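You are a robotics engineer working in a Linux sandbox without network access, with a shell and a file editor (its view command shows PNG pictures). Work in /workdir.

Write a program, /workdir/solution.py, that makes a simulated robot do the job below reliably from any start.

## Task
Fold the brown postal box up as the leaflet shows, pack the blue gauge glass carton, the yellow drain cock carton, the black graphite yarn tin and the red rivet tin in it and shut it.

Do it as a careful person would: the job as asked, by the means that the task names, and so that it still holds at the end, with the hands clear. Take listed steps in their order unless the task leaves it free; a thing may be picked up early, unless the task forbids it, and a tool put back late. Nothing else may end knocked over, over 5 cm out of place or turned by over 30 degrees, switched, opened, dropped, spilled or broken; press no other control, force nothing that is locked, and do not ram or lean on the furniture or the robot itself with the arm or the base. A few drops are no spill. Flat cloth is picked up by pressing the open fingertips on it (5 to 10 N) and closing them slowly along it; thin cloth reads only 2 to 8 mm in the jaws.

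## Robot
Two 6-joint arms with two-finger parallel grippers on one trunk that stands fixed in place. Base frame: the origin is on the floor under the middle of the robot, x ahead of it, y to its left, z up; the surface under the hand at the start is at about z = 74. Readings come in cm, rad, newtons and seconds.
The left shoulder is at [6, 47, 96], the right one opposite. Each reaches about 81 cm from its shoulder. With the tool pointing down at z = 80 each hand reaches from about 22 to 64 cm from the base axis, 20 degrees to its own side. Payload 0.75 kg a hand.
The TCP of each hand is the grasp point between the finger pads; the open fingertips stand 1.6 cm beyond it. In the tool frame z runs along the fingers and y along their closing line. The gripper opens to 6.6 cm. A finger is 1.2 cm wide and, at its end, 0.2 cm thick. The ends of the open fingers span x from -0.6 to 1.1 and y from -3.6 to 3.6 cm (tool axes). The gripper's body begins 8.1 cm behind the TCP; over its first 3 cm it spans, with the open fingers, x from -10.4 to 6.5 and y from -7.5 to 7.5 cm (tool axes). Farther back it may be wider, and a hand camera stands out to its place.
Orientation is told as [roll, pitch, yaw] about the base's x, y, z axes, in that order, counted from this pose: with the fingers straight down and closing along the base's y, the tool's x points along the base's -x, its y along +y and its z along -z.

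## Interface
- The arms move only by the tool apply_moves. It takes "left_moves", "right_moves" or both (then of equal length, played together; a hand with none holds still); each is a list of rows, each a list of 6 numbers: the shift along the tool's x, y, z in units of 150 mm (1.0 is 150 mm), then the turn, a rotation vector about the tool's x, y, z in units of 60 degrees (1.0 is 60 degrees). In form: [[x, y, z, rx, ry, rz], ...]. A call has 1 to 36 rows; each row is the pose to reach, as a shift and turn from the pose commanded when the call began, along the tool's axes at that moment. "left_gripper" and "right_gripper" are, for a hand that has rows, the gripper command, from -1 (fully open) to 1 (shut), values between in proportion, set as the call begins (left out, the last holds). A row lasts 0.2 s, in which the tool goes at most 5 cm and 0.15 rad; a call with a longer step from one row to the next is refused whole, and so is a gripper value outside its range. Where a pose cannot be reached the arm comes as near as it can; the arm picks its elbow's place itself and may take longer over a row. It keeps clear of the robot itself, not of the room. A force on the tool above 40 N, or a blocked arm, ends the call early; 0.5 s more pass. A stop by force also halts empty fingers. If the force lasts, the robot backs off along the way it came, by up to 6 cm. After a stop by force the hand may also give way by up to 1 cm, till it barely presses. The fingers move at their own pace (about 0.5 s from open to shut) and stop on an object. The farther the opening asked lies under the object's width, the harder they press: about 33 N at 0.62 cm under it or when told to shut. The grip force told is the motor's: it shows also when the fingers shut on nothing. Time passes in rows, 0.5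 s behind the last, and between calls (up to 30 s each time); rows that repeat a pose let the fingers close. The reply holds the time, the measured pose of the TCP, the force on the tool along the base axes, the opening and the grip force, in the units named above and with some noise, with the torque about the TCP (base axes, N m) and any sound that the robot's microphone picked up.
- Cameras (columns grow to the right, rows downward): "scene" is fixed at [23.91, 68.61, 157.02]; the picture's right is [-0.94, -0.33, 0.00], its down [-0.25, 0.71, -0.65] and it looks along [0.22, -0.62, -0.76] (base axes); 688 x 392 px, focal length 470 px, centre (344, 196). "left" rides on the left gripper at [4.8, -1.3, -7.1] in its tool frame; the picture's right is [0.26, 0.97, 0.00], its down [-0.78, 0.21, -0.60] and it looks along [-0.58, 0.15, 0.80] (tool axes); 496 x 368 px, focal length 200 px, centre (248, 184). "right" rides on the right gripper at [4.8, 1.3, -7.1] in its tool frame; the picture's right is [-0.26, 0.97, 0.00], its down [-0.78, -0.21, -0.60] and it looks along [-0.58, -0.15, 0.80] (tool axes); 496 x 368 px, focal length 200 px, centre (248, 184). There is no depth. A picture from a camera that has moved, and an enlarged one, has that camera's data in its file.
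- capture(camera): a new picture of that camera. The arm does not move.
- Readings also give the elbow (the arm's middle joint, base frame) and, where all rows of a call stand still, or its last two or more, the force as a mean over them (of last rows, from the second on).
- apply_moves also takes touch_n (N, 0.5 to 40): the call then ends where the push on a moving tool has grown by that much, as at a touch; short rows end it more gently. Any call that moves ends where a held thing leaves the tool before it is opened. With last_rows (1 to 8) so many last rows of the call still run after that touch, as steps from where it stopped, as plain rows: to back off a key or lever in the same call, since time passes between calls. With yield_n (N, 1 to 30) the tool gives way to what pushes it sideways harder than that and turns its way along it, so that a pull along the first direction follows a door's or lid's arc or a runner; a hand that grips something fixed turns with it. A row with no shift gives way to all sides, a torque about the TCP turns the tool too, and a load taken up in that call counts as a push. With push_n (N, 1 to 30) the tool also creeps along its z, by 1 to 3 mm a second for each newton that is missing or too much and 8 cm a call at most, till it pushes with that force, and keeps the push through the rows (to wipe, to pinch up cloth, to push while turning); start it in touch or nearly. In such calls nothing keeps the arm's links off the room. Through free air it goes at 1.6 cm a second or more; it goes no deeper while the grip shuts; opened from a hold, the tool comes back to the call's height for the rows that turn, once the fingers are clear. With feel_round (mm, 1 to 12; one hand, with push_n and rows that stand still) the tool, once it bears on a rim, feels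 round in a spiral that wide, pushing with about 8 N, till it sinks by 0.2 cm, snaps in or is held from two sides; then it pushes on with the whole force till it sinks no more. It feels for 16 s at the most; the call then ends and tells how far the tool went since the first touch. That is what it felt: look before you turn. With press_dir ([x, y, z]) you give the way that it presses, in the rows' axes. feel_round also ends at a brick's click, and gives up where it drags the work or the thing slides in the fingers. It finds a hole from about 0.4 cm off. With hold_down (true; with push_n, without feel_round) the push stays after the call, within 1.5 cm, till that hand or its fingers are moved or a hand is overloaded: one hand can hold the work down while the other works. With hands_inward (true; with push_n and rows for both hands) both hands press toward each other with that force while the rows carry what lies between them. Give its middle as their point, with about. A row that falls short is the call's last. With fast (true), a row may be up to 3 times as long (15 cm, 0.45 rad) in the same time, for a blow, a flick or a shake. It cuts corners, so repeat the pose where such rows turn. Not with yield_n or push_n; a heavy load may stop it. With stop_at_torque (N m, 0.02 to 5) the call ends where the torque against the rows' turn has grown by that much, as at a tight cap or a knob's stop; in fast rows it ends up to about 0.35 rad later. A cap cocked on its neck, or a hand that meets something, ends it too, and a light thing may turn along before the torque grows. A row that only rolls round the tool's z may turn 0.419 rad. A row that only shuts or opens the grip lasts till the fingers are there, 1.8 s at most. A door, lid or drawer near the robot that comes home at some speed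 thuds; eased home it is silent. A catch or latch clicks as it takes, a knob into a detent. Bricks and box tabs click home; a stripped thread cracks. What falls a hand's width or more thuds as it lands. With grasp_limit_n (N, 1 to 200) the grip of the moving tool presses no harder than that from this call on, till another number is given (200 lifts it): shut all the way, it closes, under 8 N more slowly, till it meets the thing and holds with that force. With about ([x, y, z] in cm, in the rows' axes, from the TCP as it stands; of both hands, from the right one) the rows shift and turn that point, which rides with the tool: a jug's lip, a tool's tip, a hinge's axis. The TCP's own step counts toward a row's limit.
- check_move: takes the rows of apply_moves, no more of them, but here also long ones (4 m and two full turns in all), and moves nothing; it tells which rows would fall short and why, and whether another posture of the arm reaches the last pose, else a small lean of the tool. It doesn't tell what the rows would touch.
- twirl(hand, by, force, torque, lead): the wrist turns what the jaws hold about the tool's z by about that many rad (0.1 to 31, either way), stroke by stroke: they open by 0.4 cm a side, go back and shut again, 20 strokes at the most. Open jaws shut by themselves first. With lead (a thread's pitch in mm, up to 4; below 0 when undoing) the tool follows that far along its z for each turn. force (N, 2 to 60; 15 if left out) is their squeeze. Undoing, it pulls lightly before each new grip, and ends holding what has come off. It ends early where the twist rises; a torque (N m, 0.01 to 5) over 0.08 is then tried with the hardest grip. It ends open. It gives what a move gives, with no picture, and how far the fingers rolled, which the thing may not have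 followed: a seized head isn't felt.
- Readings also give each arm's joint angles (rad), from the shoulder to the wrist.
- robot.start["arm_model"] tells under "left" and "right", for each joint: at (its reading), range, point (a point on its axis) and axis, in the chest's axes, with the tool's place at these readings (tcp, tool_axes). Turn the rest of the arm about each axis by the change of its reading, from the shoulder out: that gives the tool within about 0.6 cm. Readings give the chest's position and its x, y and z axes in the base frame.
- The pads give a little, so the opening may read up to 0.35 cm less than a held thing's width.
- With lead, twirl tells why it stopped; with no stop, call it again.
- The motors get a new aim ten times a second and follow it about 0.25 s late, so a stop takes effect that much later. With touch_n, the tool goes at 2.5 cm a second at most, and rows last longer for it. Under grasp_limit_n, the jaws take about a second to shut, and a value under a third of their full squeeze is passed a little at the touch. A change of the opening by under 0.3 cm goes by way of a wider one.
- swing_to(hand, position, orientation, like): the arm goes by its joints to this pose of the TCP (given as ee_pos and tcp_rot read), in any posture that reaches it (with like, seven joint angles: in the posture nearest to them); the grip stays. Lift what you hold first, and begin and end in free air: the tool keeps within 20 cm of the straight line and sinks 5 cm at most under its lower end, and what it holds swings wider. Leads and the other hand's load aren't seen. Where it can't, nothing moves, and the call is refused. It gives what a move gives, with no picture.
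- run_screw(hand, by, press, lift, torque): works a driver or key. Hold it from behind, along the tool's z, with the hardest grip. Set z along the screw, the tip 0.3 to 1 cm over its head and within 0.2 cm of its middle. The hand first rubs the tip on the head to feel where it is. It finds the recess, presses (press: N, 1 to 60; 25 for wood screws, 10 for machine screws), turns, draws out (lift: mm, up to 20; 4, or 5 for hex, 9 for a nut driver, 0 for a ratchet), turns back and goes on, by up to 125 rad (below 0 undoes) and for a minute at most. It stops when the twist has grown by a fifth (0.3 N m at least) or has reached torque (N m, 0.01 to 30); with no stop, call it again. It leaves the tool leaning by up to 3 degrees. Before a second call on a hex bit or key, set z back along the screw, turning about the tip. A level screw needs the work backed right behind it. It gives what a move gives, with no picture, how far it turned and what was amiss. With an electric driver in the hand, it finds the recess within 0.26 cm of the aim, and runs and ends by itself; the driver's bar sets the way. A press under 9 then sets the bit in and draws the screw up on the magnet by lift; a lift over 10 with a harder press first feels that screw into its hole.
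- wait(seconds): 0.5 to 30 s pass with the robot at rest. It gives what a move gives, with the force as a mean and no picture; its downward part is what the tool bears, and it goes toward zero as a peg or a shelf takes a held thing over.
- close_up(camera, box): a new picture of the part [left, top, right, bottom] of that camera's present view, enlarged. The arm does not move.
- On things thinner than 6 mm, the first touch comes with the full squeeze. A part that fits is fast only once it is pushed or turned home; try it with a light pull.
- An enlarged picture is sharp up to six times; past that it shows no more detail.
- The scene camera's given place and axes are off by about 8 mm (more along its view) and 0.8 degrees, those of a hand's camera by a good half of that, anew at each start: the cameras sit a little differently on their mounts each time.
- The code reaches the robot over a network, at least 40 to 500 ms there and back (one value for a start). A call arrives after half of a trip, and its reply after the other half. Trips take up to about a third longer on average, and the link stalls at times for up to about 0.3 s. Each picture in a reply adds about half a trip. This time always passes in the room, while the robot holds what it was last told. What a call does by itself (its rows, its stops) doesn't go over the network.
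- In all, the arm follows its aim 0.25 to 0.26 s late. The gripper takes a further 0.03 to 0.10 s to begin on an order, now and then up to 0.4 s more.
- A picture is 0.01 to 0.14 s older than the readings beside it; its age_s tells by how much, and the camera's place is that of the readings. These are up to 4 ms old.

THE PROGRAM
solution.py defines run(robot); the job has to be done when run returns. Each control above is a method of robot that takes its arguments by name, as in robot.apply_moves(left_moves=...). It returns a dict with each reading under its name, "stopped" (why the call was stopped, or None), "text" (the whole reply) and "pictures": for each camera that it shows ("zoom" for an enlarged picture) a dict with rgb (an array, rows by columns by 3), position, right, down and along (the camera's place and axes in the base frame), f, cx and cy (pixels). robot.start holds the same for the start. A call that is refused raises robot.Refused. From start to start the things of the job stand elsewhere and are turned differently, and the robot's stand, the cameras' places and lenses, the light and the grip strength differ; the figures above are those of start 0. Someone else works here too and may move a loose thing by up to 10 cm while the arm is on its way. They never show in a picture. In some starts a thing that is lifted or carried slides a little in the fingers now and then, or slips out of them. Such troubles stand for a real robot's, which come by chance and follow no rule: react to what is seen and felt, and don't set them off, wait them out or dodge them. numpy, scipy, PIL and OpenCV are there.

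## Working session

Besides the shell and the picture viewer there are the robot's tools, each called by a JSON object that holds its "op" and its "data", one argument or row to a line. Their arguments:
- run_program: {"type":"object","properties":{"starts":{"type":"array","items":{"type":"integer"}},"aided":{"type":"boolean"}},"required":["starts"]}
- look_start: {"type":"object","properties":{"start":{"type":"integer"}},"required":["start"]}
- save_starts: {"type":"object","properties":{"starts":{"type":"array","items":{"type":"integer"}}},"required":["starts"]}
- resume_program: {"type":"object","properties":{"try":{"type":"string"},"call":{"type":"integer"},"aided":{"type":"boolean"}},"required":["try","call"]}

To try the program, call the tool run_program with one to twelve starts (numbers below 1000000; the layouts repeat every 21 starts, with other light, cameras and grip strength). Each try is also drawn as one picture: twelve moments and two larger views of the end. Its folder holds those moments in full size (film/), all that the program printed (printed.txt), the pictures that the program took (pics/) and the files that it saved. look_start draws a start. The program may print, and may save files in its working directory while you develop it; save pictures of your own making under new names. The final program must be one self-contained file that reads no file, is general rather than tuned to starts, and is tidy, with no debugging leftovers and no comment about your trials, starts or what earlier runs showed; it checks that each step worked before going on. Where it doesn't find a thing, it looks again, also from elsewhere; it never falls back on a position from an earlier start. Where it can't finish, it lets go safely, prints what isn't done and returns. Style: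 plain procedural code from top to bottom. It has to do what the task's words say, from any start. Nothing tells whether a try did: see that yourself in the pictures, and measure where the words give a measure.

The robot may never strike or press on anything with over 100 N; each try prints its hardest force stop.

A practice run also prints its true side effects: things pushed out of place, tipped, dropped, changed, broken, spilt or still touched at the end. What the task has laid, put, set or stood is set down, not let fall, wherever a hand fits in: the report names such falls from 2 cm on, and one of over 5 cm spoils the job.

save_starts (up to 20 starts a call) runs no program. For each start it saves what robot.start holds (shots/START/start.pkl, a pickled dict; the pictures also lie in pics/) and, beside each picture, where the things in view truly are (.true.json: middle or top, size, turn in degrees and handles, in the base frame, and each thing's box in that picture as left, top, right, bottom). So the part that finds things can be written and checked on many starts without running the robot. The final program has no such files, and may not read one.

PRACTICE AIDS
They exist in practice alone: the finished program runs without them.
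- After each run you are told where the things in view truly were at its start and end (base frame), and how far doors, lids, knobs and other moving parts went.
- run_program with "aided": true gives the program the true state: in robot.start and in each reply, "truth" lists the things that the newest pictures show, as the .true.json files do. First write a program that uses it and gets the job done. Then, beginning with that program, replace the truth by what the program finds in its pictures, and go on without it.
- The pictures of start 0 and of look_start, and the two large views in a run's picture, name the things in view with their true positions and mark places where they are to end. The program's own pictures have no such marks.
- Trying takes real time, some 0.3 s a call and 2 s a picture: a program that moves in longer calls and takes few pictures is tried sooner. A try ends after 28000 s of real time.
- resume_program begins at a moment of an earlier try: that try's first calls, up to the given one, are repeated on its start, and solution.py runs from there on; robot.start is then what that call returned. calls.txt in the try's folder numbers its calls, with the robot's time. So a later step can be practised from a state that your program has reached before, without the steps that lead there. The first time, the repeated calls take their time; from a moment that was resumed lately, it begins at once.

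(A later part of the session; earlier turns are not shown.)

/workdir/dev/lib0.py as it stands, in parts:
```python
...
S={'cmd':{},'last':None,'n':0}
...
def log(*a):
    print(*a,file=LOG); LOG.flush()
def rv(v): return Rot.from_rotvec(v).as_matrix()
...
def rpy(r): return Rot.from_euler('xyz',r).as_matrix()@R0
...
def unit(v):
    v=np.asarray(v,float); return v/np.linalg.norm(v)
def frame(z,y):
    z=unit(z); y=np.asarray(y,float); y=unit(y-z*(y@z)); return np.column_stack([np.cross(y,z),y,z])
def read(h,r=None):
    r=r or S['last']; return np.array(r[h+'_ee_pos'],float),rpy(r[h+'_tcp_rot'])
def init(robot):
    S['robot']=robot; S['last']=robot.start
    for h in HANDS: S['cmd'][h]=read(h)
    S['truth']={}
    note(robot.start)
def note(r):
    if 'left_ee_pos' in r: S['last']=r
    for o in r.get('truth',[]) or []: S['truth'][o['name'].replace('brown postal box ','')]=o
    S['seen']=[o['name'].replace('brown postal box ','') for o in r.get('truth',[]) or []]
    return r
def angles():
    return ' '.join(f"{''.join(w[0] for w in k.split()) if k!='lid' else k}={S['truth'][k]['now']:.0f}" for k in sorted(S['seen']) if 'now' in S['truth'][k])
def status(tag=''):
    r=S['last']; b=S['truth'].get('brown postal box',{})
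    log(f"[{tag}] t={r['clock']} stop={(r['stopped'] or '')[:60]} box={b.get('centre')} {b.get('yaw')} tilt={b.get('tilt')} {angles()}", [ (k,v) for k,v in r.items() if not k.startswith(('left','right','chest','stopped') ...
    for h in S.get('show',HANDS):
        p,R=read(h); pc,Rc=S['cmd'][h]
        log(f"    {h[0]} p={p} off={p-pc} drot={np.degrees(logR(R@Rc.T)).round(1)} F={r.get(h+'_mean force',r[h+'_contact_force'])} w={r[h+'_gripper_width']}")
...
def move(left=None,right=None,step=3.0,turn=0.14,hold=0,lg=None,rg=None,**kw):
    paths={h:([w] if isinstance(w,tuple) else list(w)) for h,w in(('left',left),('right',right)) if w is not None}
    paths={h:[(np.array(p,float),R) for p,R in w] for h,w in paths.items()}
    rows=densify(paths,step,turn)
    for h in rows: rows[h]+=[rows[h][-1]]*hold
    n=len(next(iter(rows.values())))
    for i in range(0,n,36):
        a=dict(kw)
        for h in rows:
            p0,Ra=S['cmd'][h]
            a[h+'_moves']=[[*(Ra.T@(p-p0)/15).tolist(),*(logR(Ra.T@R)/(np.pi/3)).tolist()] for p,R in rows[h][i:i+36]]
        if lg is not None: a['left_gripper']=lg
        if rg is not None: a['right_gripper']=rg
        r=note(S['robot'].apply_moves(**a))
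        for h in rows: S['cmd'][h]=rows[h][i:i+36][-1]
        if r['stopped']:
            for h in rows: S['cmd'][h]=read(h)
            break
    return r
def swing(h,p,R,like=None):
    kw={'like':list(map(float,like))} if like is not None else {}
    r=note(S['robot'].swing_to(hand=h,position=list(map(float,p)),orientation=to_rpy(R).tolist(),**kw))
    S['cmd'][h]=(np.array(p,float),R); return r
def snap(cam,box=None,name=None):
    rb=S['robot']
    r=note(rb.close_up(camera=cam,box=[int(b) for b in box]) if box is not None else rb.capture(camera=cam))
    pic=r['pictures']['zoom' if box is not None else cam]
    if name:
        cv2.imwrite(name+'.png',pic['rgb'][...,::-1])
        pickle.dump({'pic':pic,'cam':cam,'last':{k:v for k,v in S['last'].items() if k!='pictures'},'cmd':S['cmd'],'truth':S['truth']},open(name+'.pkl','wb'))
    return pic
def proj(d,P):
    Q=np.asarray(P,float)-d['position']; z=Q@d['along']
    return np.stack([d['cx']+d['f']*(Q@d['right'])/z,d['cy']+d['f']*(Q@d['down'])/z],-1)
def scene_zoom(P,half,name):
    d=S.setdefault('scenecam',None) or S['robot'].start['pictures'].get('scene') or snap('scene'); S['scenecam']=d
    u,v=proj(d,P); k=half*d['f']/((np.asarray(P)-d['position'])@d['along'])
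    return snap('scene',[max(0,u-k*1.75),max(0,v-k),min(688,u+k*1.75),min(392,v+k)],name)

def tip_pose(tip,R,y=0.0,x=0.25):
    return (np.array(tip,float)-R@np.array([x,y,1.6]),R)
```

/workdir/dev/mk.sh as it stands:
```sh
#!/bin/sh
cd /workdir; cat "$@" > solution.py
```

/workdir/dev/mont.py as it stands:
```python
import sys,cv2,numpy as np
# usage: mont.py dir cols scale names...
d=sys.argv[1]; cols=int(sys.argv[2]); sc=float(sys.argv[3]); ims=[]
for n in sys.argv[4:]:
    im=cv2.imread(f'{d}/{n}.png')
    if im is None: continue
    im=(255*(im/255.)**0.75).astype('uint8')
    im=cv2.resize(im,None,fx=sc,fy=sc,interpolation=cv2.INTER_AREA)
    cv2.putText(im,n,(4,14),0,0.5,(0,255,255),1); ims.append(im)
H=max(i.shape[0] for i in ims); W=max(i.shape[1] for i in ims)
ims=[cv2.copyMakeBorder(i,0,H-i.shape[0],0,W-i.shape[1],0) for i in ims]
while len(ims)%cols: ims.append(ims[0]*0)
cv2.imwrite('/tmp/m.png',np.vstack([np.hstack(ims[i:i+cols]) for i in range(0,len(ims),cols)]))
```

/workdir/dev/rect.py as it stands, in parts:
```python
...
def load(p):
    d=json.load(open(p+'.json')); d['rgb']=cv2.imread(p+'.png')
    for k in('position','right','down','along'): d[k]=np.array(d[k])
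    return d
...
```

View /tmp/m.png

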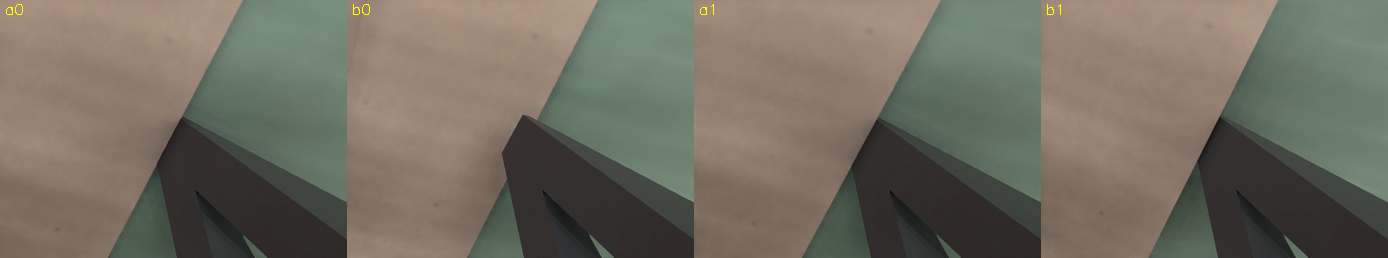

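```bash
cd /workdir; python3 - <<'E'
s=open('dev/lib0.py').read()
s=s.replace("""    S['truth']={}
    note(robot.start)""","""    S['truth']={}
    note(robot.start)
    if robot.start['clock']>0:
        st=pickle.load(open(RESUME+'/states.pkl','rb')); k=min(st,key=lambda c:abs(c-robot.start['clock']))
        S.update(pickle.loads(st[k])); log('resumed',k,robot.start['clock']); note(robot.start)
        STATES.update({c:v for c,v in st.items() if c<=k})
STATES={}
def keep():
    STATES[S['last']['clock']]=pickle.dumps({k:v for k,v in S.items() if k not in('robot','last')})
    pickle.dump(STATES,open('states.pkl','wb'))""")
s=s.replace("""            for h in rows: S['cmd'][h]=read(h)
            break
""","""            for h in rows: S['cmd'][h]=read(h)
        keep()
        if r['stopped']: break
""")
s=s.replace("S['cmd'][h]=(np.array(p,float),R); return r","S['cmd'][h]=(np.array(p,float),R); keep(); return r")
s=s.replace("if 'now' in S['truth'][k])","if 'now' in S['truth'][k] and abs(S['truth'][k]['now'])>0.6)")
s=s.replace("""    d=S.setdefault('scenecam',None) or S['robot'].start['pictures'].get('scene') or snap('scene'); S['scenecam']=d""","""    d=S.get('scenecam') or S['robot'].start['pictures'].get('scene') or snap('scene'); S['scenecam']={k:v for k,v in d.items() if k!='rgb'}""")
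open('dev/lib0.py','w').write(s)
E
sed -i 's/^import sys,cv2,numpy as np/import sys,cv2,os,numpy as np/; s/^    im=cv2.imread(f.{d}\/{n}.png.)/    if not os.path.exists(f"{d}\/{n}.png"): continue\n    im=cv2.imread(f"{d}\/{n}.png")/' dev/mont.py
cat > dev/e2.py <<'E'
def run(robot):
    init(robot)
    d=unit([29.5,58,0]); t=np.radians(35)
    Rr=frame(d*np.sin(t)+[0,0,-np.cos(t)],[-d[1],d[0],0])
    def RL(phi):
        phi=np.radians(phi); return frame([0,-np.cos(phi),-np.sin(phi)],[0,np.sin(phi),-np.cos(phi)])
    swing('left',*tip_pose([35.6,37,82],RL(80),3.3))
    move(right=tip_pose([35.5,11.5,82],Rr),rg=1)
    move(right=tip_pose([35.5,11.5,74.6],Rr),step=1.5,hold=1)
    r=move(right=S['cmd']['right'],hold=8,push_n=15,press_dir=(Rr.T@[0,0,-1]).tolist(),hold_down=True)
    S['show']=['left']
    R=RL(83); over=1.6
    c=S['truth']['left side']['pivot']; e=c[1]+4.83+0.2
    move(left=[tip_pose([36,e+1.0,78],R,3.3),tip_pose([36,e+0.7,74.9],R,3.3)],step=2,hold=1)
    r=move(left=tip_pose([36,e+0.7,73.5],R,3.3),step=0.1,touch_n=3)
    p,R=S['cmd']['left']; z=p[2]; p=tip_pose([36,e-over,74],R,3.3)[0]; p[2]=z
    r=move(left=(p,R),step=0.2,push_n=1,press_dir=(R.T@[0,0,-1]).tolist()); status(f'slide')
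    p=S['cmd']['left'][0].copy(); p[2]=read('left')[0][2]; S['cmd']['left']=(p.copy(),R)
    r=move(left=[(p+[0,-4.8*(1-np.cos(a)),4.8*np.sin(a)+0.9],R) for a in np.radians([0,10,20,30,40,50])],step=0.4,hold=0)
    status('lift'); snap('left',name='a0')
    p=S['cmd']['left'][0]
    move(left=(p+[0,5.5,0],R),step=1,hold=1); status(f'rel')
    if S['truth']['left side']['now']<10: return
    h=S['truth']['left side']['pivot'][1]+0.2
    move(left=tip_pose([36,h+6,74.7],R,3.3),step=1,hold=1)
    for i,(v,z) in enumerate([(1.5,1.5),(0,2.5),(-1.0,3),(-2.0,3),(-3,2.5),(-3.5,1.5)]):
        move(left=[tip_pose([36,h+4,75.0],R,3.3),tip_pose([36,h+max(v,0.5),74+max(z,3) if v<1 else 74+z],R,3.3),tip_pose([36,h+v-0.3,74+z+0.2],R,3.3)],step=0.7,hold=1); status(f'push {v}')
        snap('left',name=f'a{i+1}')
        move(left=[tip_pose([36,h+max(v,0.5),77.5],R,3.3),tip_pose([36,h+4.5,76],R,3.3)],step=1,hold=1); status(f'rel')
        if i in(1,4): note(robot.wait(seconds=20)); status('w')
E
dev/mk.sh dev/lib0.py dev/e2.py
```

```text
(no output)
```

{"op": "run_program", "data": {
  "starts": [0],
  "aided": true
}}

```text
start 0: the program ran to its end; ended at 24 s after 10 calls; force stops 0; side effects: post box is still touched; picture: runs/011_start0/film.png
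truly, at the start (base frame, cm): brown postal box middle [35.5, 17.5, 74.1], turned -90.0 degrees; blue gauge glass carton middle [42.8, -9.0, 76.0], turned -85.0 degrees; brown postal box inside top [35.7, 17.5, 74.3], turned -90.0 degrees; yellow drain cock carton middle [31.1, -9.5, 76.0], turned -85.0 degrees; black graphite yarn tin middle [43.6, -18.1, 75.9], turned -85.0 degrees; red rivet tin middle [31.9, -18.7, 75.9], turned -85.0 degrees; order board middle [36.9, -13.3, 74.5], turned -85.0 degrees; brown postal box front wall middle [25.5, 17.5, 74.1], turned to -0.0 degrees (shut 90.0, open 0.0); brown postal box wall top middle [22.7, 17.6, 74.1], turned to -0.0 degrees (shut 90.0, open 0.0); brown postal box right side middle [35.4, 4.9, 74.1], turned to 0.0 degrees (shut 90.0, open 0.0); brown postal box inner wall middle [20.0, 17.6, 74.1], turned to -0.0 degrees (shut 90.0, open 0.0); brown postal box right front ear middle [25.2, 5.0, 74.1], turned to -0.0 degrees (shut 90.0, open 0.0); brown postal box back wall middle [45.6, 17.4, 74.1], turned to -0.0 degrees (shut 90.0, open 0.0); brown postal box left side middle [35.7, 30.0, 74.1], turned to 0.0 degrees (shut 90.0, open 0.0); brown postal box left front ear middle [25.4, 30.1, 74.1], turned to -0.0 degrees (shut 90.0, open 0.0); brown postal box right back ear middle [45.5, 4.8, 74.1], turned to 0.0 degrees (shut 90.0, open 0.0)
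truly, at the end (base frame, cm): brown postal box middle [36.1, 18.6, 74.1], turned -91.0 degrees; blue gauge glass carton middle [42.8, -9.0, 76.0], turned -85.0 degrees; brown postal box inside top [36.2, 18.6, 74.3], turned -91.0 degrees; yellow drain cock carton middle [31.1, -9.5, 76.0], turned -85.0 degrees; black graphite yarn tin middle [43.6, -18.1, 75.9], turned -85.0 degrees; brown postal box left side middle [36.2, 31.1, 74.1], turned to 0.0 degrees (shut 90.0, open 0.0); brown postal box right side middle [36.0, 6.0, 74.2], turned to 0.1 degrees (shut 90.0, open 0.0); brown postal box front wall middle [26.0, 18.7, 74.2], turned to 0.0 degrees (shut 90.0, open 0.0); brown postal box left back ear middle [46.2, 31.0, 74.2], turned to 0.1 degrees (shut 90.0, open 0.0); brown postal box left front ear middle [26.0, 31.2, 74.2], turned to 0.0 degrees (shut 90.0, open 0.0); brown postal box back wall middle [46.2, 18.5, 74.1], turned to 0.0 degrees (shut 90.0, open 0.0); brown postal box right back ear middle [46.0, 5.9, 74.2], turned to 0.0 degrees (shut 90.0, open 0.0); brown postal box wall top middle [23.3, 18.7, 74.2], turned to -0.0 degrees (shut 90.0, open 0.0); brown postal box inner wall middle [20.6, 18.7, 74.2], turned to -0.0 degrees (shut 90.0, open 0.0); brown postal box left lid wing middle [56.1, 29.9, 74.2], turned to 0.0 degrees (shut 90.0, open 0.0); brown postal box lid middle [55.7, 18.4, 74.2], turned to -0.0 degrees (shut 90.0, open 0.0)
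truly, parts that move: brown postal box front wall turns from 90 (shut) to 0 (open) degrees: -0 at the start, -0 to -0 on the way, 0 at the end; brown postal box wall top turns from 90 (shut) to 0 (open) degrees: -0 at the start, -0 to -0 on the way, -0 at the end; brown postal box right side turns from 90 (shut) to 0 (open) degrees: 0 at the start, 0 to 0.1 on the way, 0.1 at the end; brown postal box inner wall turns from 90 (shut) to 0 (open) degrees: -0 at the start, -0 to -0 on the way, -0 at the end; brown postal box right front ear turns from 90 (shut) to 0 (open) degrees: -0 at the start, -0 to -0 on the way, 0 at the end; brown postal box back wall turns from 90 (shut) to 0 (open) degrees: -0 at the start, -0 to -0 on the way, 0 at the end; brown postal box left side turns from 90 (shut) to 0 (open) degrees: 0 at the start, 0 to 0.1 on the way, 0 at the end; brown postal box left front ear turns from 90 (shut) to 0 (open) degrees: -0 at the start, -0 to -0 on the way, 0 at the end
```

```bash
cd /workdir; D=$(ls -d runs/* | tail -1); cat $D/log.txt | cut -c1-200; python3 dev/mont.py $D 4 0.7 a0 a1 a2 a3 a4 a5 a6
```

```text
[slide] t=17.2 stop= box=[36.0, 18.5, 74.1] -91.0 tilt=0  
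    l p=[36.15 30.39 75.97] off=[-0.13  1.55 -0.06] drot=[0.7 1.1 2.1] F=[-13.6, 15.0, 10.1] w=6.61
[lift] t=21.5 stop= box=[36.1, 18.6, 74.1] -91.0 tilt=0  
    l p=[35.89 27.5  79.89] off=[-0.39  0.38 -0.66] drot=[ 0.6  1.  -0.1] F=[-0.1, 0.6, -8.4] w=6.61
[rel] t=24.1 stop= box=[36.1, 18.6, 74.1] -91.0 tilt=0  
    l p=[36.25 32.5  80.22] off=[-0.03 -0.12 -0.33] drot=[ 0.2  0.6 -0.2] F=[10.0, -4.8, -4.4] w=6.61
```

View /tmp/m.png

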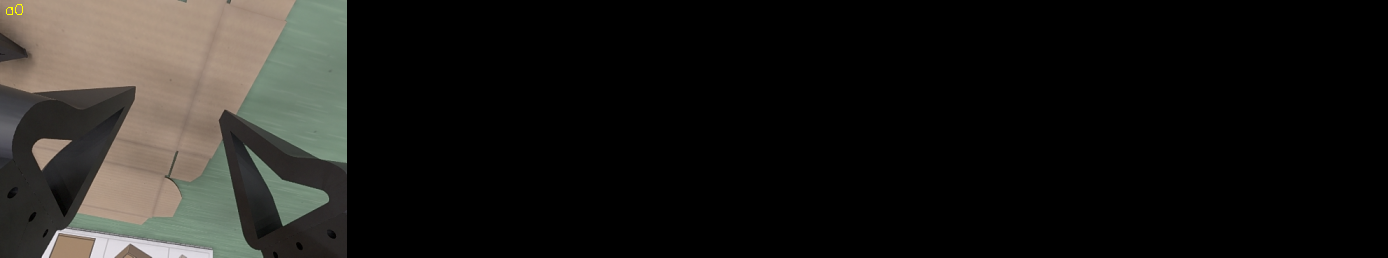

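```bash
cd /workdir; cat > dev/e2.py <<'E'
def run(robot):
    init(robot)
    swing('left',[38,4,88],rpy([0,0,1.57]))
    swing('right',[38,-5,86],frame([0,1,-0.5],[-1,0,0]))
    for i,(yaw,dx) in enumerate([(1.57,-3.3),(0,0)]):
        move(left=([38+dx,4+(0 if i==0 else 3.3),88],rpy([0,0,yaw])),hold=2)
        pic=snap('right',name=f'f{i}')
        u,v=proj(pic,[38,4,88])
        snap('right',[u-70,v-52,u+70,v+52],name=f'g{i}')
    move(left=([35.6,34,88],rpy([0,0,0])))
    d=unit([29.5,58,0]); t=np.radians(35)
    Rr=frame(d*np.sin(t)+[0,0,-np.cos(t)],[-d[1],d[0],0])
    def RL(phi):
        phi=np.radians(phi); return frame([0,-np.cos(phi),-np.sin(phi)],[0,np.sin(phi),-np.cos(phi)])
    swing('right',*tip_pose([35.5,11.5,84],Rr))
    move(right=tip_pose([35.5,11.5,74.6],Rr),step=1.5,hold=1,rg=1)
    r=move(right=S['cmd']['right'],hold=8,push_n=18,press_dir=(Rr.T@[0,0,-1]).tolist(),hold_down=True)
    S['show']=['left']
    for i,(phi,over,pn,pitch) in enumerate([(86,1.0,1,0),(86,1.0,6,0),(86,1.6,6,0),(86,1.3,3,5),(86,1.3,3,-5),(75,1.3,3,0),(55,1.3,3,0),(35,1.3,1,0)]):
        R=rv([0,np.radians(pitch),0])@RL(phi)
        c=S['truth']['left side']['pivot']; e=c[1]+4.83+0.2
        move(left=[tip_pose([36,e+1.0,77],R,3.3),tip_pose([36,e+0.6,74.9],R,3.3)],step=2,hold=1)
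        r=move(left=tip_pose([36,e+0.6,73.5],R,3.3),step=0.1,touch_n=3)
        p,R=S['cmd']['left']; z=p[2]; p=tip_pose([36,e-over,74],R,3.3)[0]; p[2]=z; p0=read('left')[0]
        r=move(left=(p,R),step=0.2,push_n=pn,press_dir=(R.T@[0,0,-1]).tolist())
        p1=read('left')[0]
        log(phi,over,pn,pitch,'touch',p0,'slid',p1-p0,r['left_contact_force'],S['truth']['brown postal box']['centre'])
        p=S['cmd']['left'][0].copy(); p[2]=read('left')[0][2]; S['cmd']['left']=(p.copy(),R)
        out=[]
        for k in range(8):
            r=move(left=(p+[0,0,0.2*k+0.2],R)); d=read('left')[0]-p1; a=S['truth']['left side']['now']
            out.append(f"({d[1]:.2f},{d[2]:.2f}):{a:.1f}")
            if a>6 or d[2]>0.6: break
        log('    ',' '.join(out))
        p=S['cmd']['left'][0]
        move(left=(p+[0,3,0],R),step=1,hold=1); log('     rel',S['truth']['left side']['now'])
E
dev/mk.sh dev/lib0.py dev/e2.py
```

```text
(no output)
```

{"op": "run_program", "data": {
  "starts": [0],
  "aided": true
}}

```text
start 0: the program ran to its end; ended at 151 s after 103 calls; force stops 0; side effects: post box is still touched; picture: runs/012_start0/film.png
truly, at the start (base frame, cm): brown postal box middle [35.5, 17.5, 74.1], turned -90.0 degrees; blue gauge glass carton middle [42.8, -9.0, 76.0], turned -85.0 degrees; brown postal box inside top [35.7, 17.5, 74.3], turned -90.0 degrees; yellow drain cock carton middle [31.1, -9.5, 76.0], turned -85.0 degrees; black graphite yarn tin middle [43.6, -18.1, 75.9], turned -85.0 degrees; red rivet tin middle [31.9, -18.7, 75.9], turned -85.0 degrees; order board middle [36.9, -13.3, 74.5], turned -85.0 degrees; brown postal box front wall middle [25.5, 17.5, 74.1], turned to -0.0 degrees (shut 90.0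, open 0.0); brown postal box wall top middle [22.7, 17.6, 74.1], turned to -0.0 degrees (shut 90.0, open 0.0); brown postal box right side middle [35.4, 4.9, 74.1], turned to 0.0 degrees (shut 90.0, open 0.0); brown postal box inner wall middle [20.0, 17.6, 74.1], turned to -0.0 degrees (shut 90.0, open 0.0); brown postal box right front ear middle [25.2, 5.0, 74.1], turned to -0.0 degrees (shut 90.0, open 0.0); brown postal box back wall middle [45.6, 17.4, 74.1], turned to -0.0 degrees (shut 90.0, open 0.0); brown postal box left side middle [35.7, 30.0, 74.1], turned to 0.0 degrees (shut 90.0, open 0.0); brown postal box left front ear middle [25.4, 30.1, 74.1], turned to -0.0 degrees (shut 90.0, open 0.0); brown postal box right back ear middle [45.5, 4.8, 74.1], turned to 0.0 degrees (shut 90.0, open 0.0)
truly, at the end (base frame, cm): brown postal box middle [36.5, 18.6, 74.1], turned -92.0 degrees; blue gauge glass carton middle [42.8, -9.0, 76.0], turned -85.0 degrees; brown postal box inside top [36.6, 18.6, 74.3], turned -92.0 degrees; yellow drain cock carton middle [31.1, -9.5, 76.0], turned -85.0 degrees; black graphite yarn tin middle [43.6, -18.1, 75.9], turned -85.0 degrees; red rivet tin middle [31.9, -18.7, 75.9], turned -85.0 degrees; brown postal box left side middle [36.8, 31.2, 74.1], turned to 0.0 degrees (shut 90.0, open 0.0); brown postal box right side middle [36.1, 6.1, 74.2], turned to 0.1 degrees (shut 90.0, open 0.0); brown postal box left front ear middle [26.5, 31.5, 74.2], turned to -0.0 degrees (shut 90.0, open 0.0); brown postal box right front ear middle [25.9, 6.4, 74.2], turned to 0.0 degrees (shut 90.0, open 0.0); brown postal box front wall middle [26.4, 18.9, 74.2], turned to 0.0 degrees (shut 90.0, open 0.0); brown postal box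 left back ear middle [46.8, 30.9, 74.2], turned to 0.1 degrees (shut 90.0, open 0.0); brown postal box right back ear middle [46.1, 5.8, 74.2], turned to 0.1 degrees (shut 90.0, open 0.0); brown postal box back wall middle [46.5, 18.4, 74.1], turned to 0.0 degrees (shut 90.0, open 0.0); brown postal box wall top middle [23.6, 19.0, 74.2], turned to -0.0 degrees (shut 90.0, open 0.0); brown postal box inner wall middle [21.0, 19.1, 74.2], turned to -0.0 degrees (shut 90.0, open 0.0)
truly, parts that move: brown postal box front wall turns from 90 (shut) to 0 (open) degrees: -0 at the start, -0 to -0 on the way, 0 at the end; brown postal box wall top turns from 90 (shut) to 0 (open) degrees: -0 at the start, -0 to -0 on the way, -0 at the end; brown postal box right side turns from 90 (shut) to 0 (open) degrees: 0 at the start, 0 to 0.1 on the way, 0.1 at the end; brown postal box inner wall turns from 90 (shut) to 0 (open) degrees: -0 at the start, -0 to -0 on the way, -0 at the end; brown postal box right front ear turns from 90 (shut) to 0 (open) degrees: -0 at the start, -0 to -0 on the way, 0 at the end; brown postal box back wall turns from 90 (shut) to 0 (open) degrees: -0 at the start, -0 to 0.1 on the way, 0 at the end; brown postal box left side turns from 90 (shut) to 0 (open) degrees: 0 at the start, 0 to 8.5 on the way, 0 at the end; brown postal box left front ear turns from 90 (shut) to 0 (open) degrees: -0 at the start, -0 to -0 on the way, -0 at the end
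```

```bash
cd /workdir; D=$(ls -d runs/* | tail -1); cat $D/log.txt | cut -c1-200; python3 dev/mont.py $D 2 1 g0 g1
```

```text
86 1.0 1 0 touch [35.88 31.34 75.85] slid [ 0.17 -1.18  0.01] [-13.1, 11.5, 9.6] [36.0, 18.4, 74.1]
     (0.01,0.00):0.2 (0.01,0.02):0.5 (0.01,0.04):0.7 (0.00,0.09):0.9 (0.01,0.12):1.4 (-0.68,0.52):1.2 (-0.71,0.70):1.2
     rel 1.2
86 1.0 6 0 touch [36.27 30.94 75.83] slid [-0.05 -0.63 -0.03] [-12.2, 12.8, 18.8] [36.0, 18.5, 74.1]
     (-0.01,0.01):1.1 (-0.01,0.02):1.2 (-0.01,0.03):1.3 (-0.01,0.05):1.5 (-0.03,0.06):1.6 (-0.04,0.08):1.8 (0.00,0.24):3.0 (-0.33,0.50):1.3
     rel 1.3
86 1.6 6 0 touch [36.12 31.18 75.81] slid [ 0.14 -0.86  0.03] [-11.5, 12.8, 7.6] [36.1, 18.6, 74.1]
     (-0.01,0.05):1.5 (-0.01,0.08):1.7 (-0.01,0.12):2.3 (0.00,0.15):2.6 (0.00,0.27):4.1 (-0.06,0.48):6.6
     rel 0.6
86 1.3 3 5 touch [36.45 31.19 75.86] slid [ 0.03 -0.86 -0.06] [-13.8, 13.9, 11.8] [36.1, 18.6, 74.1]
     (0.00,0.00):0.4 (-0.01,0.04):0.9 (-0.03,0.11):1.4 (-0.03,0.13):1.6 (-0.03,0.16):2.0 (-0.04,0.30):3.9 (-0.06,0.44):5.6 (-0.08,0.66):8.4
     rel 0.0
86 1.3 3 -5 touch [36.18 31.07 76.22] slid [-0.08 -0.57 -0.28] [-8.7, 10.7, 3.0] [36.1, 18.6, 74.1]
     (0.00,0.01):0.9 (0.00,0.02):1.0 (-0.01,0.02):1.2 (-0.01,0.12):1.4 (-0.02,0.28):1.4 (-0.80,0.58):1.2 (-0.82,0.75):1.2
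     rel 1.2
75 1.3 3 0 touch [36.18 31.76 76.56] slid [ 0.21 -0.72 -0.04] [-14.0, 12.3, 11.5] [36.2, 18.7, 74.1]
     (-0.01,0.00):0.5 (-0.02,0.01):0.6 (-0.03,0.04):0.9 (-0.01,0.06):1.2 (-0.02,0.15):2.1 (-0.02,0.27):3.9 (-0.06,0.39):5.5 (-0.08,0.61):8.0
     rel 0.0
55 1.3 3 0 touch [36.51 32.51 77.4 ] slid [ 0.34 -0.2  -0.02] [-0.2, 13.5, 10.3] [36.2, 18.7, 74.1]
     (0.00,0.00):0.0 (-0.01,0.01):0.0 (-0.02,0.01):0.0 (-0.03,0.11):1.2 (-0.04,0.29):3.2 (-0.08,0.49):3.2 (-0.10,0.68):5.6
     rel 0.4
35 1.3 1 0 touch [36.02 33.88 77.77] slid [ 0.43 -0.23  0.02] [-11.0, 17.2, 12.7] [36.3, 18.7, 74.1]
     (-0.02,0.00):0.3 (-0.04,0.03):0.4 (-0.07,0.04):0.4 (-0.08,0.05):0.4 (-0.10,0.16):1.7 (-0.12,0.35):4.2 (-0.15,0.47):5.8 (-0.20,0.73):8.5
     rel 0.0
```

View /tmp/m.png

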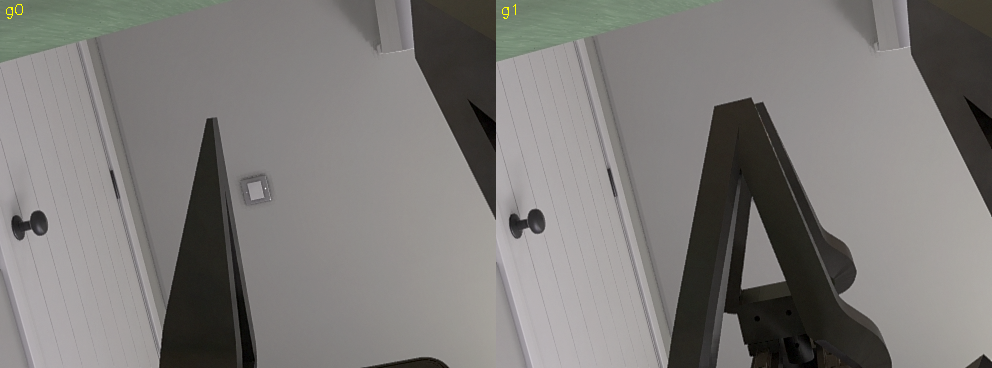

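```bash
cd /workdir; cat > dev/e2.py <<'E'
def run(robot):
    init(robot)
    d=unit([29.5,58,0]); t=np.radians(35)
    Rr=frame(d*np.sin(t)+[0,0,-np.cos(t)],[-d[1],d[0],0])
    def RL(phi):
        phi=np.radians(phi); return frame([0,-np.cos(phi),-np.sin(phi)],[0,np.sin(phi),-np.cos(phi)])
    swing('left',*tip_pose([35.6,37,82],RL(80),3.3))
    move(right=tip_pose([35.5,11.5,82],Rr),rg=1)
    move(right=tip_pose([35.5,11.5,74.6],Rr),step=1.5,hold=1)
    r=move(right=S['cmd']['right'],hold=8,push_n=18,press_dir=(Rr.T@[0,0,-1]).tolist(),hold_down=True)
    S['show']=['left']
    A=lambda:S['truth']['left side']['now']
    R=rv([0,np.radians(3),0])@RL(78); over=1.7
    for k in range(3):
        c=S['truth']['left side']['pivot']; e=c[1]+4.83+0.2
        move(left=[tip_pose([36,e+1.0,78],R,3.3),tip_pose([36,e+0.7,74.9],R,3.3)],step=2,hold=1)
        r=move(left=tip_pose([36,e+0.7,73.5],R,3.3),step=0.1,touch_n=3)
        p,R=S['cmd']['left']; z=p[2]; p=tip_pose([36,e-over,74],R,3.3)[0]; p[2]=z
        r=move(left=(p,R),step=0.2,push_n=3,press_dir=(R.T@[0,0,-1]).tolist()); status(f'slide')
        p=S['cmd']['left'][0].copy(); p[2]=read('left')[0][2]; S['cmd']['left']=(p.copy(),R)
        for aa in ([0,10,20],[30,40],[50]):
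            r=move(left=[(p+[0,-4.8*(1-np.cos(a)),4.8*np.sin(a)+1.2],R) for a in np.radians(aa)],step=0.2,hold=0)
            status('lift')
        snap('left',name='a0')
        p=S['cmd']['left'][0]
        move(left=(p+[0,5.5,0],R),step=1,hold=1); status(f'rel')
        if A()>10: break
    else: return
    R=RL(83)
    h=S['truth']['left side']['pivot'][1]+0.2
    move(left=tip_pose([36,h+6,74.7],R,3.3),step=1,hold=1)
    for i,(v,z) in enumerate([(0.7,1.5),(-0.5,2.5),(-1.5,3),(-2.5,2.5),(-3.2,1.7),(-3.7,0.8)]):
        move(left=[tip_pose([36,h+4,75.0],R,3.3),tip_pose([36,h+max(v,0.5),74+max(z,3) if v<0.5 else 74+z],R,3.3),tip_pose([36,h+v-0.3,74+z+0.2],R,3.3)],step=0.7,hold=1); status(f'push {v}')
        snap('left',name=f'a{i+1}')
        move(left=[tip_pose([36,h+max(v,0.5),77.5],R,3.3),tip_pose([36,h+4.5,76],R,3.3)],step=1,hold=1); log('  rel',A())
        if i in(1,4): note(robot.wait(seconds=20)); log('  w',A())
E
dev/mk.sh dev/lib0.py dev/e2.py
```

```text
(no output)
```

{"op": "run_program", "data": {
  "starts": [0],
  "aided": true
}}

```text
start 0: the program ran to its end; ended at 66 s after 28 calls; force stops 0; side effects: post box is still touched; picture: runs/013_start0/film.png
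truly, at the start (base frame, cm): brown postal box middle [35.5, 17.5, 74.1], turned -90.0 degrees; blue gauge glass carton middle [42.8, -9.0, 76.0], turned -85.0 degrees; brown postal box inside top [35.7, 17.5, 74.3], turned -90.0 degrees; yellow drain cock carton middle [31.1, -9.5, 76.0], turned -85.0 degrees; black graphite yarn tin middle [43.6, -18.1, 75.9], turned -85.0 degrees; red rivet tin middle [31.9, -18.7, 75.9], turned -85.0 degrees; order board middle [36.9, -13.3, 74.5], turned -85.0 degrees; brown postal box front wall middle [25.5, 17.5, 74.1], turned to -0.0 degrees (shut 90.0, open 0.0); brown postal box wall top middle [22.7, 17.6, 74.1], turned to -0.0 degrees (shut 90.0, open 0.0); brown postal box right side middle [35.4, 4.9, 74.1], turned to 0.0 degrees (shut 90.0, open 0.0); brown postal box inner wall middle [20.0, 17.6, 74.1], turned to -0.0 degrees (shut 90.0, open 0.0); brown postal box right front ear middle [25.2, 5.0, 74.1], turned to -0.0 degrees (shut 90.0, open 0.0); brown postal box back wall middle [45.6, 17.4, 74.1], turned to -0.0 degrees (shut 90.0, open 0.0); brown postal box left side middle [35.7, 30.0, 74.1], turned to 0.0 degrees (shut 90.0, open 0.0); brown postal box left front ear middle [25.4, 30.1, 74.1], turned to -0.0 degrees (shut 90.0, open 0.0); brown postal box right back ear middle [45.5, 4.8, 74.1], turned to 0.0 degrees (shut 90.0, open 0.0)
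truly, at the end (base frame, cm): brown postal box middle [36.3, 18.9, 74.1], turned -90.0 degrees; blue gauge glass carton middle [42.8, -9.0, 76.0], turned -85.0 degrees; brown postal box inside top [36.5, 18.9, 74.3], turned -90.0 degrees; yellow drain cock carton middle [31.1, -9.5, 76.0], turned -85.0 degrees; black graphite yarn tin middle [43.6, -18.1, 75.9], turned -85.0 degrees; brown postal box right side middle [36.2, 6.4, 74.2], turned to 0.1 degrees (shut 90.0, open 0.0); brown postal box left side middle [36.4, 31.5, 74.1], turned to 0.0 degrees (shut 90.0, open 0.0); brown postal box front wall middle [26.2, 19.0, 74.2], turned to 0.0 degrees (shut 90.0, open 0.0); brown postal box right front ear middle [26.0, 6.5, 74.2], turned to 0.0 degrees (shut 90.0, open 0.0); brown postal box left front ear middle [26.1, 31.6, 74.2], turned to 0.0 degrees (shut 90.0, open 0.0); brown postal box left back ear middle [46.4, 31.4, 74.2], turned to 0.1 degrees (shut 90.0, open 0.0); brown postal box back wall middle [46.4, 18.9, 74.1], turned to 0.0 degrees (shut 90.0, open 0.0); brown postal box right back ear middle [46.2, 6.3, 74.2], turned to 0.1 degrees (shut 90.0, open 0.0); brown postal box wall top middle [23.5, 19.0, 74.2], turned to -0.0 degrees (shut 90.0, open 0.0); brown postal box inner wall middle [20.8, 19.1, 74.2], turned to -0.0 degrees (shut 90.0, open 0.0); brown postal box lid middle [55.9, 18.8, 74.2], turned to -0.0 degrees (shut 90.0, open 0.0)
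truly, parts that move: brown postal box front wall turns from 90 (shut) to 0 (open) degrees: -0 at the start, -0 to -0 on the way, 0 at the end; brown postal box wall top turns from 90 (shut) to 0 (open) degrees: -0 at the start, -0 to -0 on the way, -0 at the end; brown postal box right side turns from 90 (shut) to 0 (open) degrees: 0 at the start, 0 to 0.1 on the way, 0.1 at the end; brown postal box inner wall turns from 90 (shut) to 0 (open) degrees: -0 at the start, -0 to -0 on the way, -0 at the end; brown postal box right front ear turns from 90 (shut) to 0 (open) degrees: -0 at the start, -0 to -0 on the way, 0 at the end; brown postal box back wall turns from 90 (shut) to 0 (open) degrees: -0 at the start, -0 to -0 on the way, 0 at the end; brown postal box left side turns from 90 (shut) to 0 (open) degrees: 0 at the start, 0 to 0.1 on the way, 0 at the end; brown postal box left front ear turns from 90 (shut) to 0 (open) degrees: -0 at the start, -0 to -0 on the way, 0 at the end
```

```bash
cd /workdir; D=$(ls -d runs/* | tail -1); cat $D/log.txt | cut -c1-200; python3 dev/mont.py $D 4 0.7 a0 a1 a2 a3 a4 a5 a6
```

```text
[slide] t=17.1 stop= box=[36.2, 18.6, 74.1] -91.0 tilt=0  
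    l p=[36.6  30.65 76.31] off=[ 0.19  1.53 -0.04] drot=[0.7 0.6 1.8] F=[-11.9, 15.6, 9.2] w=6.61
[lift] t=21.0 stop= box=[36.2, 18.6, 74.1] -91.0 tilt=0  
    l p=[36.01 28.92 78.42] off=[-0.4   0.09 -0.73] drot=[ 0.5  1.  -0. ] F=[0.1, 1.1, -8.7] w=6.61
[lift] t=23.8 stop= box=[36.3, 18.7, 74.1] -91.0 tilt=0  
    l p=[36.01 28.07 79.78] off=[-0.4   0.07 -0.82] drot=[ 0.6  1.  -0. ] F=[-0.6, 0.3, -8.1] w=6.61
[lift] t=25.6 stop= box=[36.3, 18.7, 74.1] -91.0 tilt=0  
    l p=[36.02 27.44 80.42] off=[-0.39  0.03 -0.77] drot=[ 0.6  1.  -0. ] F=[-1.1, -0.1, -8.6] w=6.61
[rel] t=28.1 stop= box=[36.3, 18.7, 74.1] -91.0 tilt=0  
    l p=[36.58 32.52 80.75] off=[ 0.17 -0.39 -0.44] drot=[ 0.2  0.4 -0.2] F=[10.5, -4.4, -5.3] w=6.61
[slide] t=36.0 stop= box=[36.3, 18.8, 74.1] -91.0 tilt=0  
    l p=[36.64 30.88 76.31] off=[ 0.25  1.65 -0.04] drot=[0.4 0.5 1.7] F=[-9.9, 13.7, 11.7] w=6.61
[lift] t=40.0 stop= box=[36.2, 18.8, 74.1] -90.0 tilt=0  
    l p=[35.74 29.42 78.23] off=[-0.65  0.48 -0.92] drot=[0.5 1.7 0.1] F=[-2.0, 1.7, -8.1] w=6.61
[lift] t=42.7 stop= box=[36.2, 18.8, 74.1] -90.0 tilt=0  
    l p=[35.73 28.53 79.55] off=[-0.66  0.42 -1.05] drot=[ 0.6  1.8 -0. ] F=[-0.7, -0.3, -8.4] w=6.61
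[lift] t=44.5 stop= box=[36.2, 18.9, 74.1] -90.0 tilt=0  
    l p=[35.76 28.06 80.15] off=[-0.63  0.54 -1.04] drot=[ 0.6  1.7 -0. ] F=[-1.2, 1.4, -7.2] w=6.61
[rel] t=47.0 stop= box=[36.2, 18.9, 74.1] -90.0 tilt=0  
    l p=[36.09 33.04 80.54] off=[-0.3   0.02 -0.65] drot=[ 0.2  1.  -0.2] F=[9.9, -3.5, -5.0] w=6.61
[slide] t=54.6 stop= box=[36.3, 18.9, 74.1] -90.0 tilt=0  
    l p=[36.22 30.98 76.32] off=[-0.18  1.55 -0.06] drot=[0.7 0.9 1.9] F=[-10.6, 12.1, 5.7] w=6.61
[lift] t=58.6 stop= box=[36.3, 18.9, 74.1] -90.0 tilt=0  
    l p=[35.88 29.37 78.62] off=[-0.52  0.23 -0.54] drot=[0.7 0.9 0.1] F=[0.8, -0.3, -8.9] w=6.61
[lift] t=61.4 stop= box=[36.3, 18.9, 74.1] -90.0 tilt=0  
    l p=[35.8  28.58 79.99] off=[-0.6   0.27 -0.62] drot=[0.8 1.1 0.1] F=[-1.1, 0.7, -7.7] w=6.61
[lift] t=63.1 stop= box=[36.3, 18.9, 74.1] -90.0 tilt=0  
    l p=[35.85 27.94 80.61] off=[-0.55  0.22 -0.59] drot=[0.8 1.  0.1] F=[-1.6, 1.2, -8.7] w=6.61
[rel] t=65.7 stop= box=[36.3, 18.9, 74.1] -90.0 tilt=0  
    l p=[36.29 33.   80.95] off=[-0.11 -0.22 -0.25] drot=[ 0.4  0.4 -0.1] F=[9.3, -3.3, -6.4] w=6.61
```

View /tmp/m.png

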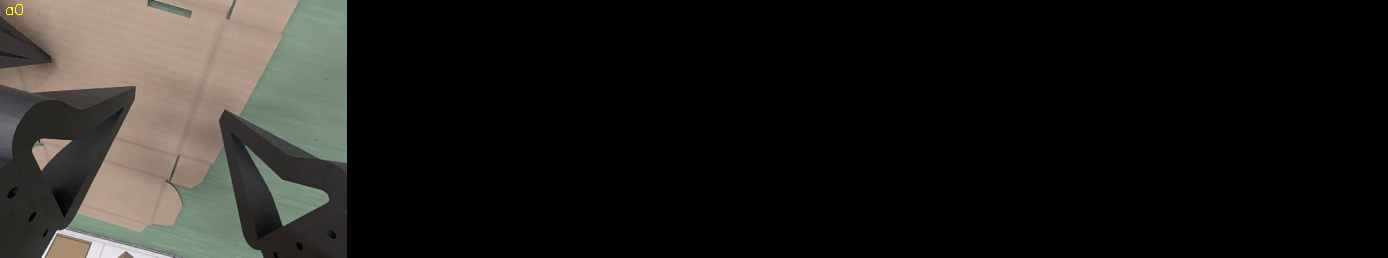

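```bash
cd /workdir; python3 - <<'E'
s=open('dev/e2.py').read()
s=s.replace("over=1.7","over=2.7").replace("push_n=18","push_n=24")
s=s.replace("""        for aa in ([0,10,20],[30,40],[50]):
            r=move(left=[(p+[0,-4.8*(1-np.cos(a)),4.8*np.sin(a)+1.2],R) for a in np.radians(aa)],step=0.2,hold=0)
            status('lift')
""","""        p1=read('left')[0]
        for aa in (0,4,8,12,16,20,25,30,40,50):
            r=move(left=[(p+[0,-4.8*(1-np.cos(a)),4.8*np.sin(a)+1.0],R) for a in np.radians([aa])],step=0.2,hold=0)
            log(aa,A(),read('left')[0]-p1,read('left')[0]-S['cmd']['left'][0],r['left_contact_force'],S['truth']['left side']['pivot'])
            if aa>10 and A()<3: break
""")
open('dev/e2.py','w').write(s)
E
dev/mk.sh dev/lib0.py dev/e2.py
```

```text
(no output)
```

{"op": "run_program", "data": {
  "starts": [0],
  "aided": true
}}

```text
start 0: the program ran to its end; ended at 62 s after 31 calls; force stops 1, the hardest at 40 N; side effects: none; picture: runs/014_start0/film.png
truly, at the start (base frame, cm): brown postal box middle [35.5, 17.5, 74.1], turned -90.0 degrees; blue gauge glass carton middle [42.8, -9.0, 76.0], turned -85.0 degrees; brown postal box inside top [35.7, 17.5, 74.3], turned -90.0 degrees; yellow drain cock carton middle [31.1, -9.5, 76.0], turned -85.0 degrees; black graphite yarn tin middle [43.6, -18.1, 75.9], turned -85.0 degrees; red rivet tin middle [31.9, -18.7, 75.9], turned -85.0 degrees; order board middle [36.9, -13.3, 74.5], turned -85.0 degrees; brown postal box front wall middle [25.5, 17.5, 74.1], turned to -0.0 degrees (shut 90.0, open 0.0); brown postal box wall top middle [22.7, 17.6, 74.1], turned to -0.0 degrees (shut 90.0, open 0.0); brown postal box right side middle [35.4,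 4.9, 74.1], turned to 0.0 degrees (shut 90.0, open 0.0); brown postal box inner wall middle [20.0, 17.6, 74.1], turned to -0.0 degrees (shut 90.0, open 0.0); brown postal box right front ear middle [25.2, 5.0, 74.1], turned to -0.0 degrees (shut 90.0, open 0.0); brown postal box back wall middle [45.6, 17.4, 74.1], turned to -0.0 degrees (shut 90.0, open 0.0); brown postal box left side middle [35.7, 30.0, 74.1], turned to 0.0 degrees (shut 90.0, open 0.0); brown postal box left front ear middle [25.4, 30.1, 74.1], turned to -0.0 degrees (shut 90.0, open 0.0); brown postal box right back ear middle [45.5, 4.8, 74.1], turned to 0.0 degrees (shut 90.0, open 0.0)
truly, at the end (base frame, cm): brown postal box middle [37.2, 15.5, 74.2], turned -86.0 degrees; blue gauge glass carton middle [42.8, -9.0, 76.0], turned -85.0 degrees; brown postal box inside top [37.3, 15.5, 74.3], turned -86.0 degrees; yellow drain cock carton middle [31.1, -9.5, 76.0], turned -85.0 degrees; black graphite yarn tin middle [43.6, -18.1, 75.9], turned -85.0 degrees; brown postal box left side middle [36.4, 28.0, 74.2], turned to -0.1 degrees (shut 90.0, open 0.0); brown postal box front wall middle [27.1, 14.9, 74.2], turned to 0.4 degrees (shut 90.0, open 0.0); brown postal box right side middle [37.9, 3.0, 74.2], turned to 0.2 degrees (shut 90.0, open 0.0); brown postal box left back ear middle [46.4, 28.6, 74.2], turned to 0.1 degrees (shut 90.0, open 0.0); brown postal box back wall middle [47.2, 16.1, 74.2], turned to -0.0 degrees (shut 90.0, open 0.0); brown postal box wall top middle [24.4, 14.7, 74.2], turned to -0.0 degrees (shut 90.0, open 0.0); brown postal box left front ear middle [26.2, 27.4, 74.2], turned to 0.3 degrees (shut 90.0, open 0.0); brown postal box right front ear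 middle [27.7, 2.3, 74.2], turned to 0.3 degrees (shut 90.0, open 0.0); brown postal box inner wall middle [21.7, 14.5, 74.2], turned to -0.0 degrees (shut 90.0, open 0.0); brown postal box right back ear middle [47.9, 3.6, 74.2], turned to 0.3 degrees (shut 90.0, open 0.0); brown postal box left lid wing middle [56.3, 28.3, 74.2], turned to 0.1 degrees (shut 90.0, open 0.0)
truly, parts that move: brown postal box front wall turns from 90 (shut) to 0 (open) degrees: -0 at the start, -0 to 0.5 on the way, 0.4 at the end; brown postal box wall top turns from 90 (shut) to 0 (open) degrees: -0 at the start, -0 to -0 on the way, -0 at the end; brown postal box right side turns from 90 (shut) to 0 (open) degrees: 0 at the start, 0 to 0.2 on the way, 0.2 at the end; brown postal box inner wall turns from 90 (shut) to 0 (open) degrees: -0 at the start, -0 to -0 on the way, -0 at the end; brown postal box right front ear turns from 90 (shut) to 0 (open) degrees: -0 at the start, -0 to 0.3 on the way, 0.3 at the end; brown postal box back wall turns from 90 (shut) to 0 (open) degrees: -0 at the start, -0 to 0.1 on the way, -0 at the end; brown postal box left side turns from 90 (shut) to 0 (open) degrees: 0 at the start, -0.1 to 6.4 on the way, -0.1 at the end; brown postal box left front ear turns from 90 (shut) to 0 (open) degrees: -0 at the start, -0 to 0.3 on the way, 0.3 at the end
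```

```bash
cd /workdir; D=$(ls -d runs/* | tail -1); cat $D/log.txt | cut -c1-200; python3 dev/mont.py $D 4 0.7 a0 a1 a2 a3 a4 a5 a6
```

```text
[slide] t=17.9 stop= box=[36.6, 19.4, 74.1] -91.0 tilt=0  
    l p=[36.92 31.42 76.26] off=[ 0.51  2.9  -0.09] drot=[1.2 0.8 2.8] F=[-13.7, 22.3, 8.9] w=6.62
0 1.9 [-0.01 -0.02  0.14] [ 0.5   2.88 -0.86] [1.8, 15.5, -9.8] [36.9, 29.5, 74.1]
4 6.4 [-0.01 -0.08  0.52] [ 0.5   2.83 -0.81] [1.7, 15.2, -8.8] [36.9, 29.5, 74.1]
8 0.5 [-1.07 -2.87  1.14] [-0.56  0.07 -0.53] [-1.7, -0.6, -8.3] [36.9, 29.5, 74.1]
12 0.5 [-0.97 -2.93  1.49] [-0.46  0.07 -0.51] [-2.2, 0.7, -8.1] [36.9, 29.6, 74.1]
[rel] t=25.6 stop= box=[36.7, 19.4, 74.1] -91.0 tilt=0  
    l p=[36.47 33.59 78.17] off=[ 0.06 -0.33 -0.09] drot=[ 0.1  0.3 -0.3] F=[9.9, -3.5, -7.7] w=6.61
[slide] t=35.3 stop= box=[36.7, 19.5, 74.1] -91.0 tilt=0  
    l p=[36.85 31.58 76.28] off=[ 0.44  2.56 -0.07] drot=[1.  0.7 2.6] F=[-13.5, 20.6, 9.1] w=6.62
0 0.1 [-0.01 -0.01  0.03] [0. 0. 0.] [-1.7, -0.3, -0.6] [36.9, 29.6, 74.1]
4 0.4 [-0.94 -2.24  0.62] [-0.5   0.33 -0.71] [-0.3, 0.2, -7.5] [36.4, 28.1, 74.2]
8 0.4 [-0.88 -2.29  0.9 ] [-0.44  0.31 -0.77] [-0.5, 1.1, -7.0] [36.4, 28.1, 74.2]
12 0.4 [-0.87 -2.31  1.27] [-0.43  0.35 -0.73] [0.0, -0.2, -8.6] [36.4, 28.1, 74.2]
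[rel] t=44.9 stop= box=[36.7, 18.0, 74.2] -88.0 tilt=0  [('stops so far', '1, the hardest at 40 N')]
    l p=[36.37 34.39 77.89] off=[-0.04 -0.03 -0.39] drot=[0.1 0.1 0. ] F=[9.7, -2.7, -6.4] w=6.61
[slide] t=54.0 stop= box=[37.2, 15.5, 74.2] -86.0 tilt=0  [('stops so far', '1, the hardest at 40 N')]
    l p=[36.49 27.65 76.39] off=[0.08 0.13 0.04] drot=[0.1 0.  0.1] F=[-8.3, 4.3, 5.4] w=6.61
0 -0.1 [-0.31  0.07  0.18] [-0.23  0.2  -0.82] [-1.2, 1.5, -8.4] [36.5, 25.6, 74.2]
4 -0.1 [-0.25  0.05  0.46] [-0.17  0.19 -0.87] [-1.8, 0.9, -8.1] [36.5, 25.6, 74.2]
8 -0.1 [-0.24  0.04  0.78] [-0.16  0.22 -0.89] [0.1, 0.4, -9.1] [36.5, 25.6, 74.2]
12 -0.1 [-0.26  0.03  1.21] [-0.18  0.26 -0.79] [-1.3, 0.8, -8.5] [36.5, 25.6, 74.2]
[rel] t=61.7 stop= box=[37.2, 15.5, 74.2] -86.0 tilt=0  [('stops so far', '1, the hardest at 40 N')]
    l p=[36.56 32.7  77.89] off=[ 0.15 -0.22 -0.5 ] drot=[ 0.1  0.3 -0.3] F=[9.3, -2.3, -6.4] w=6.61
```

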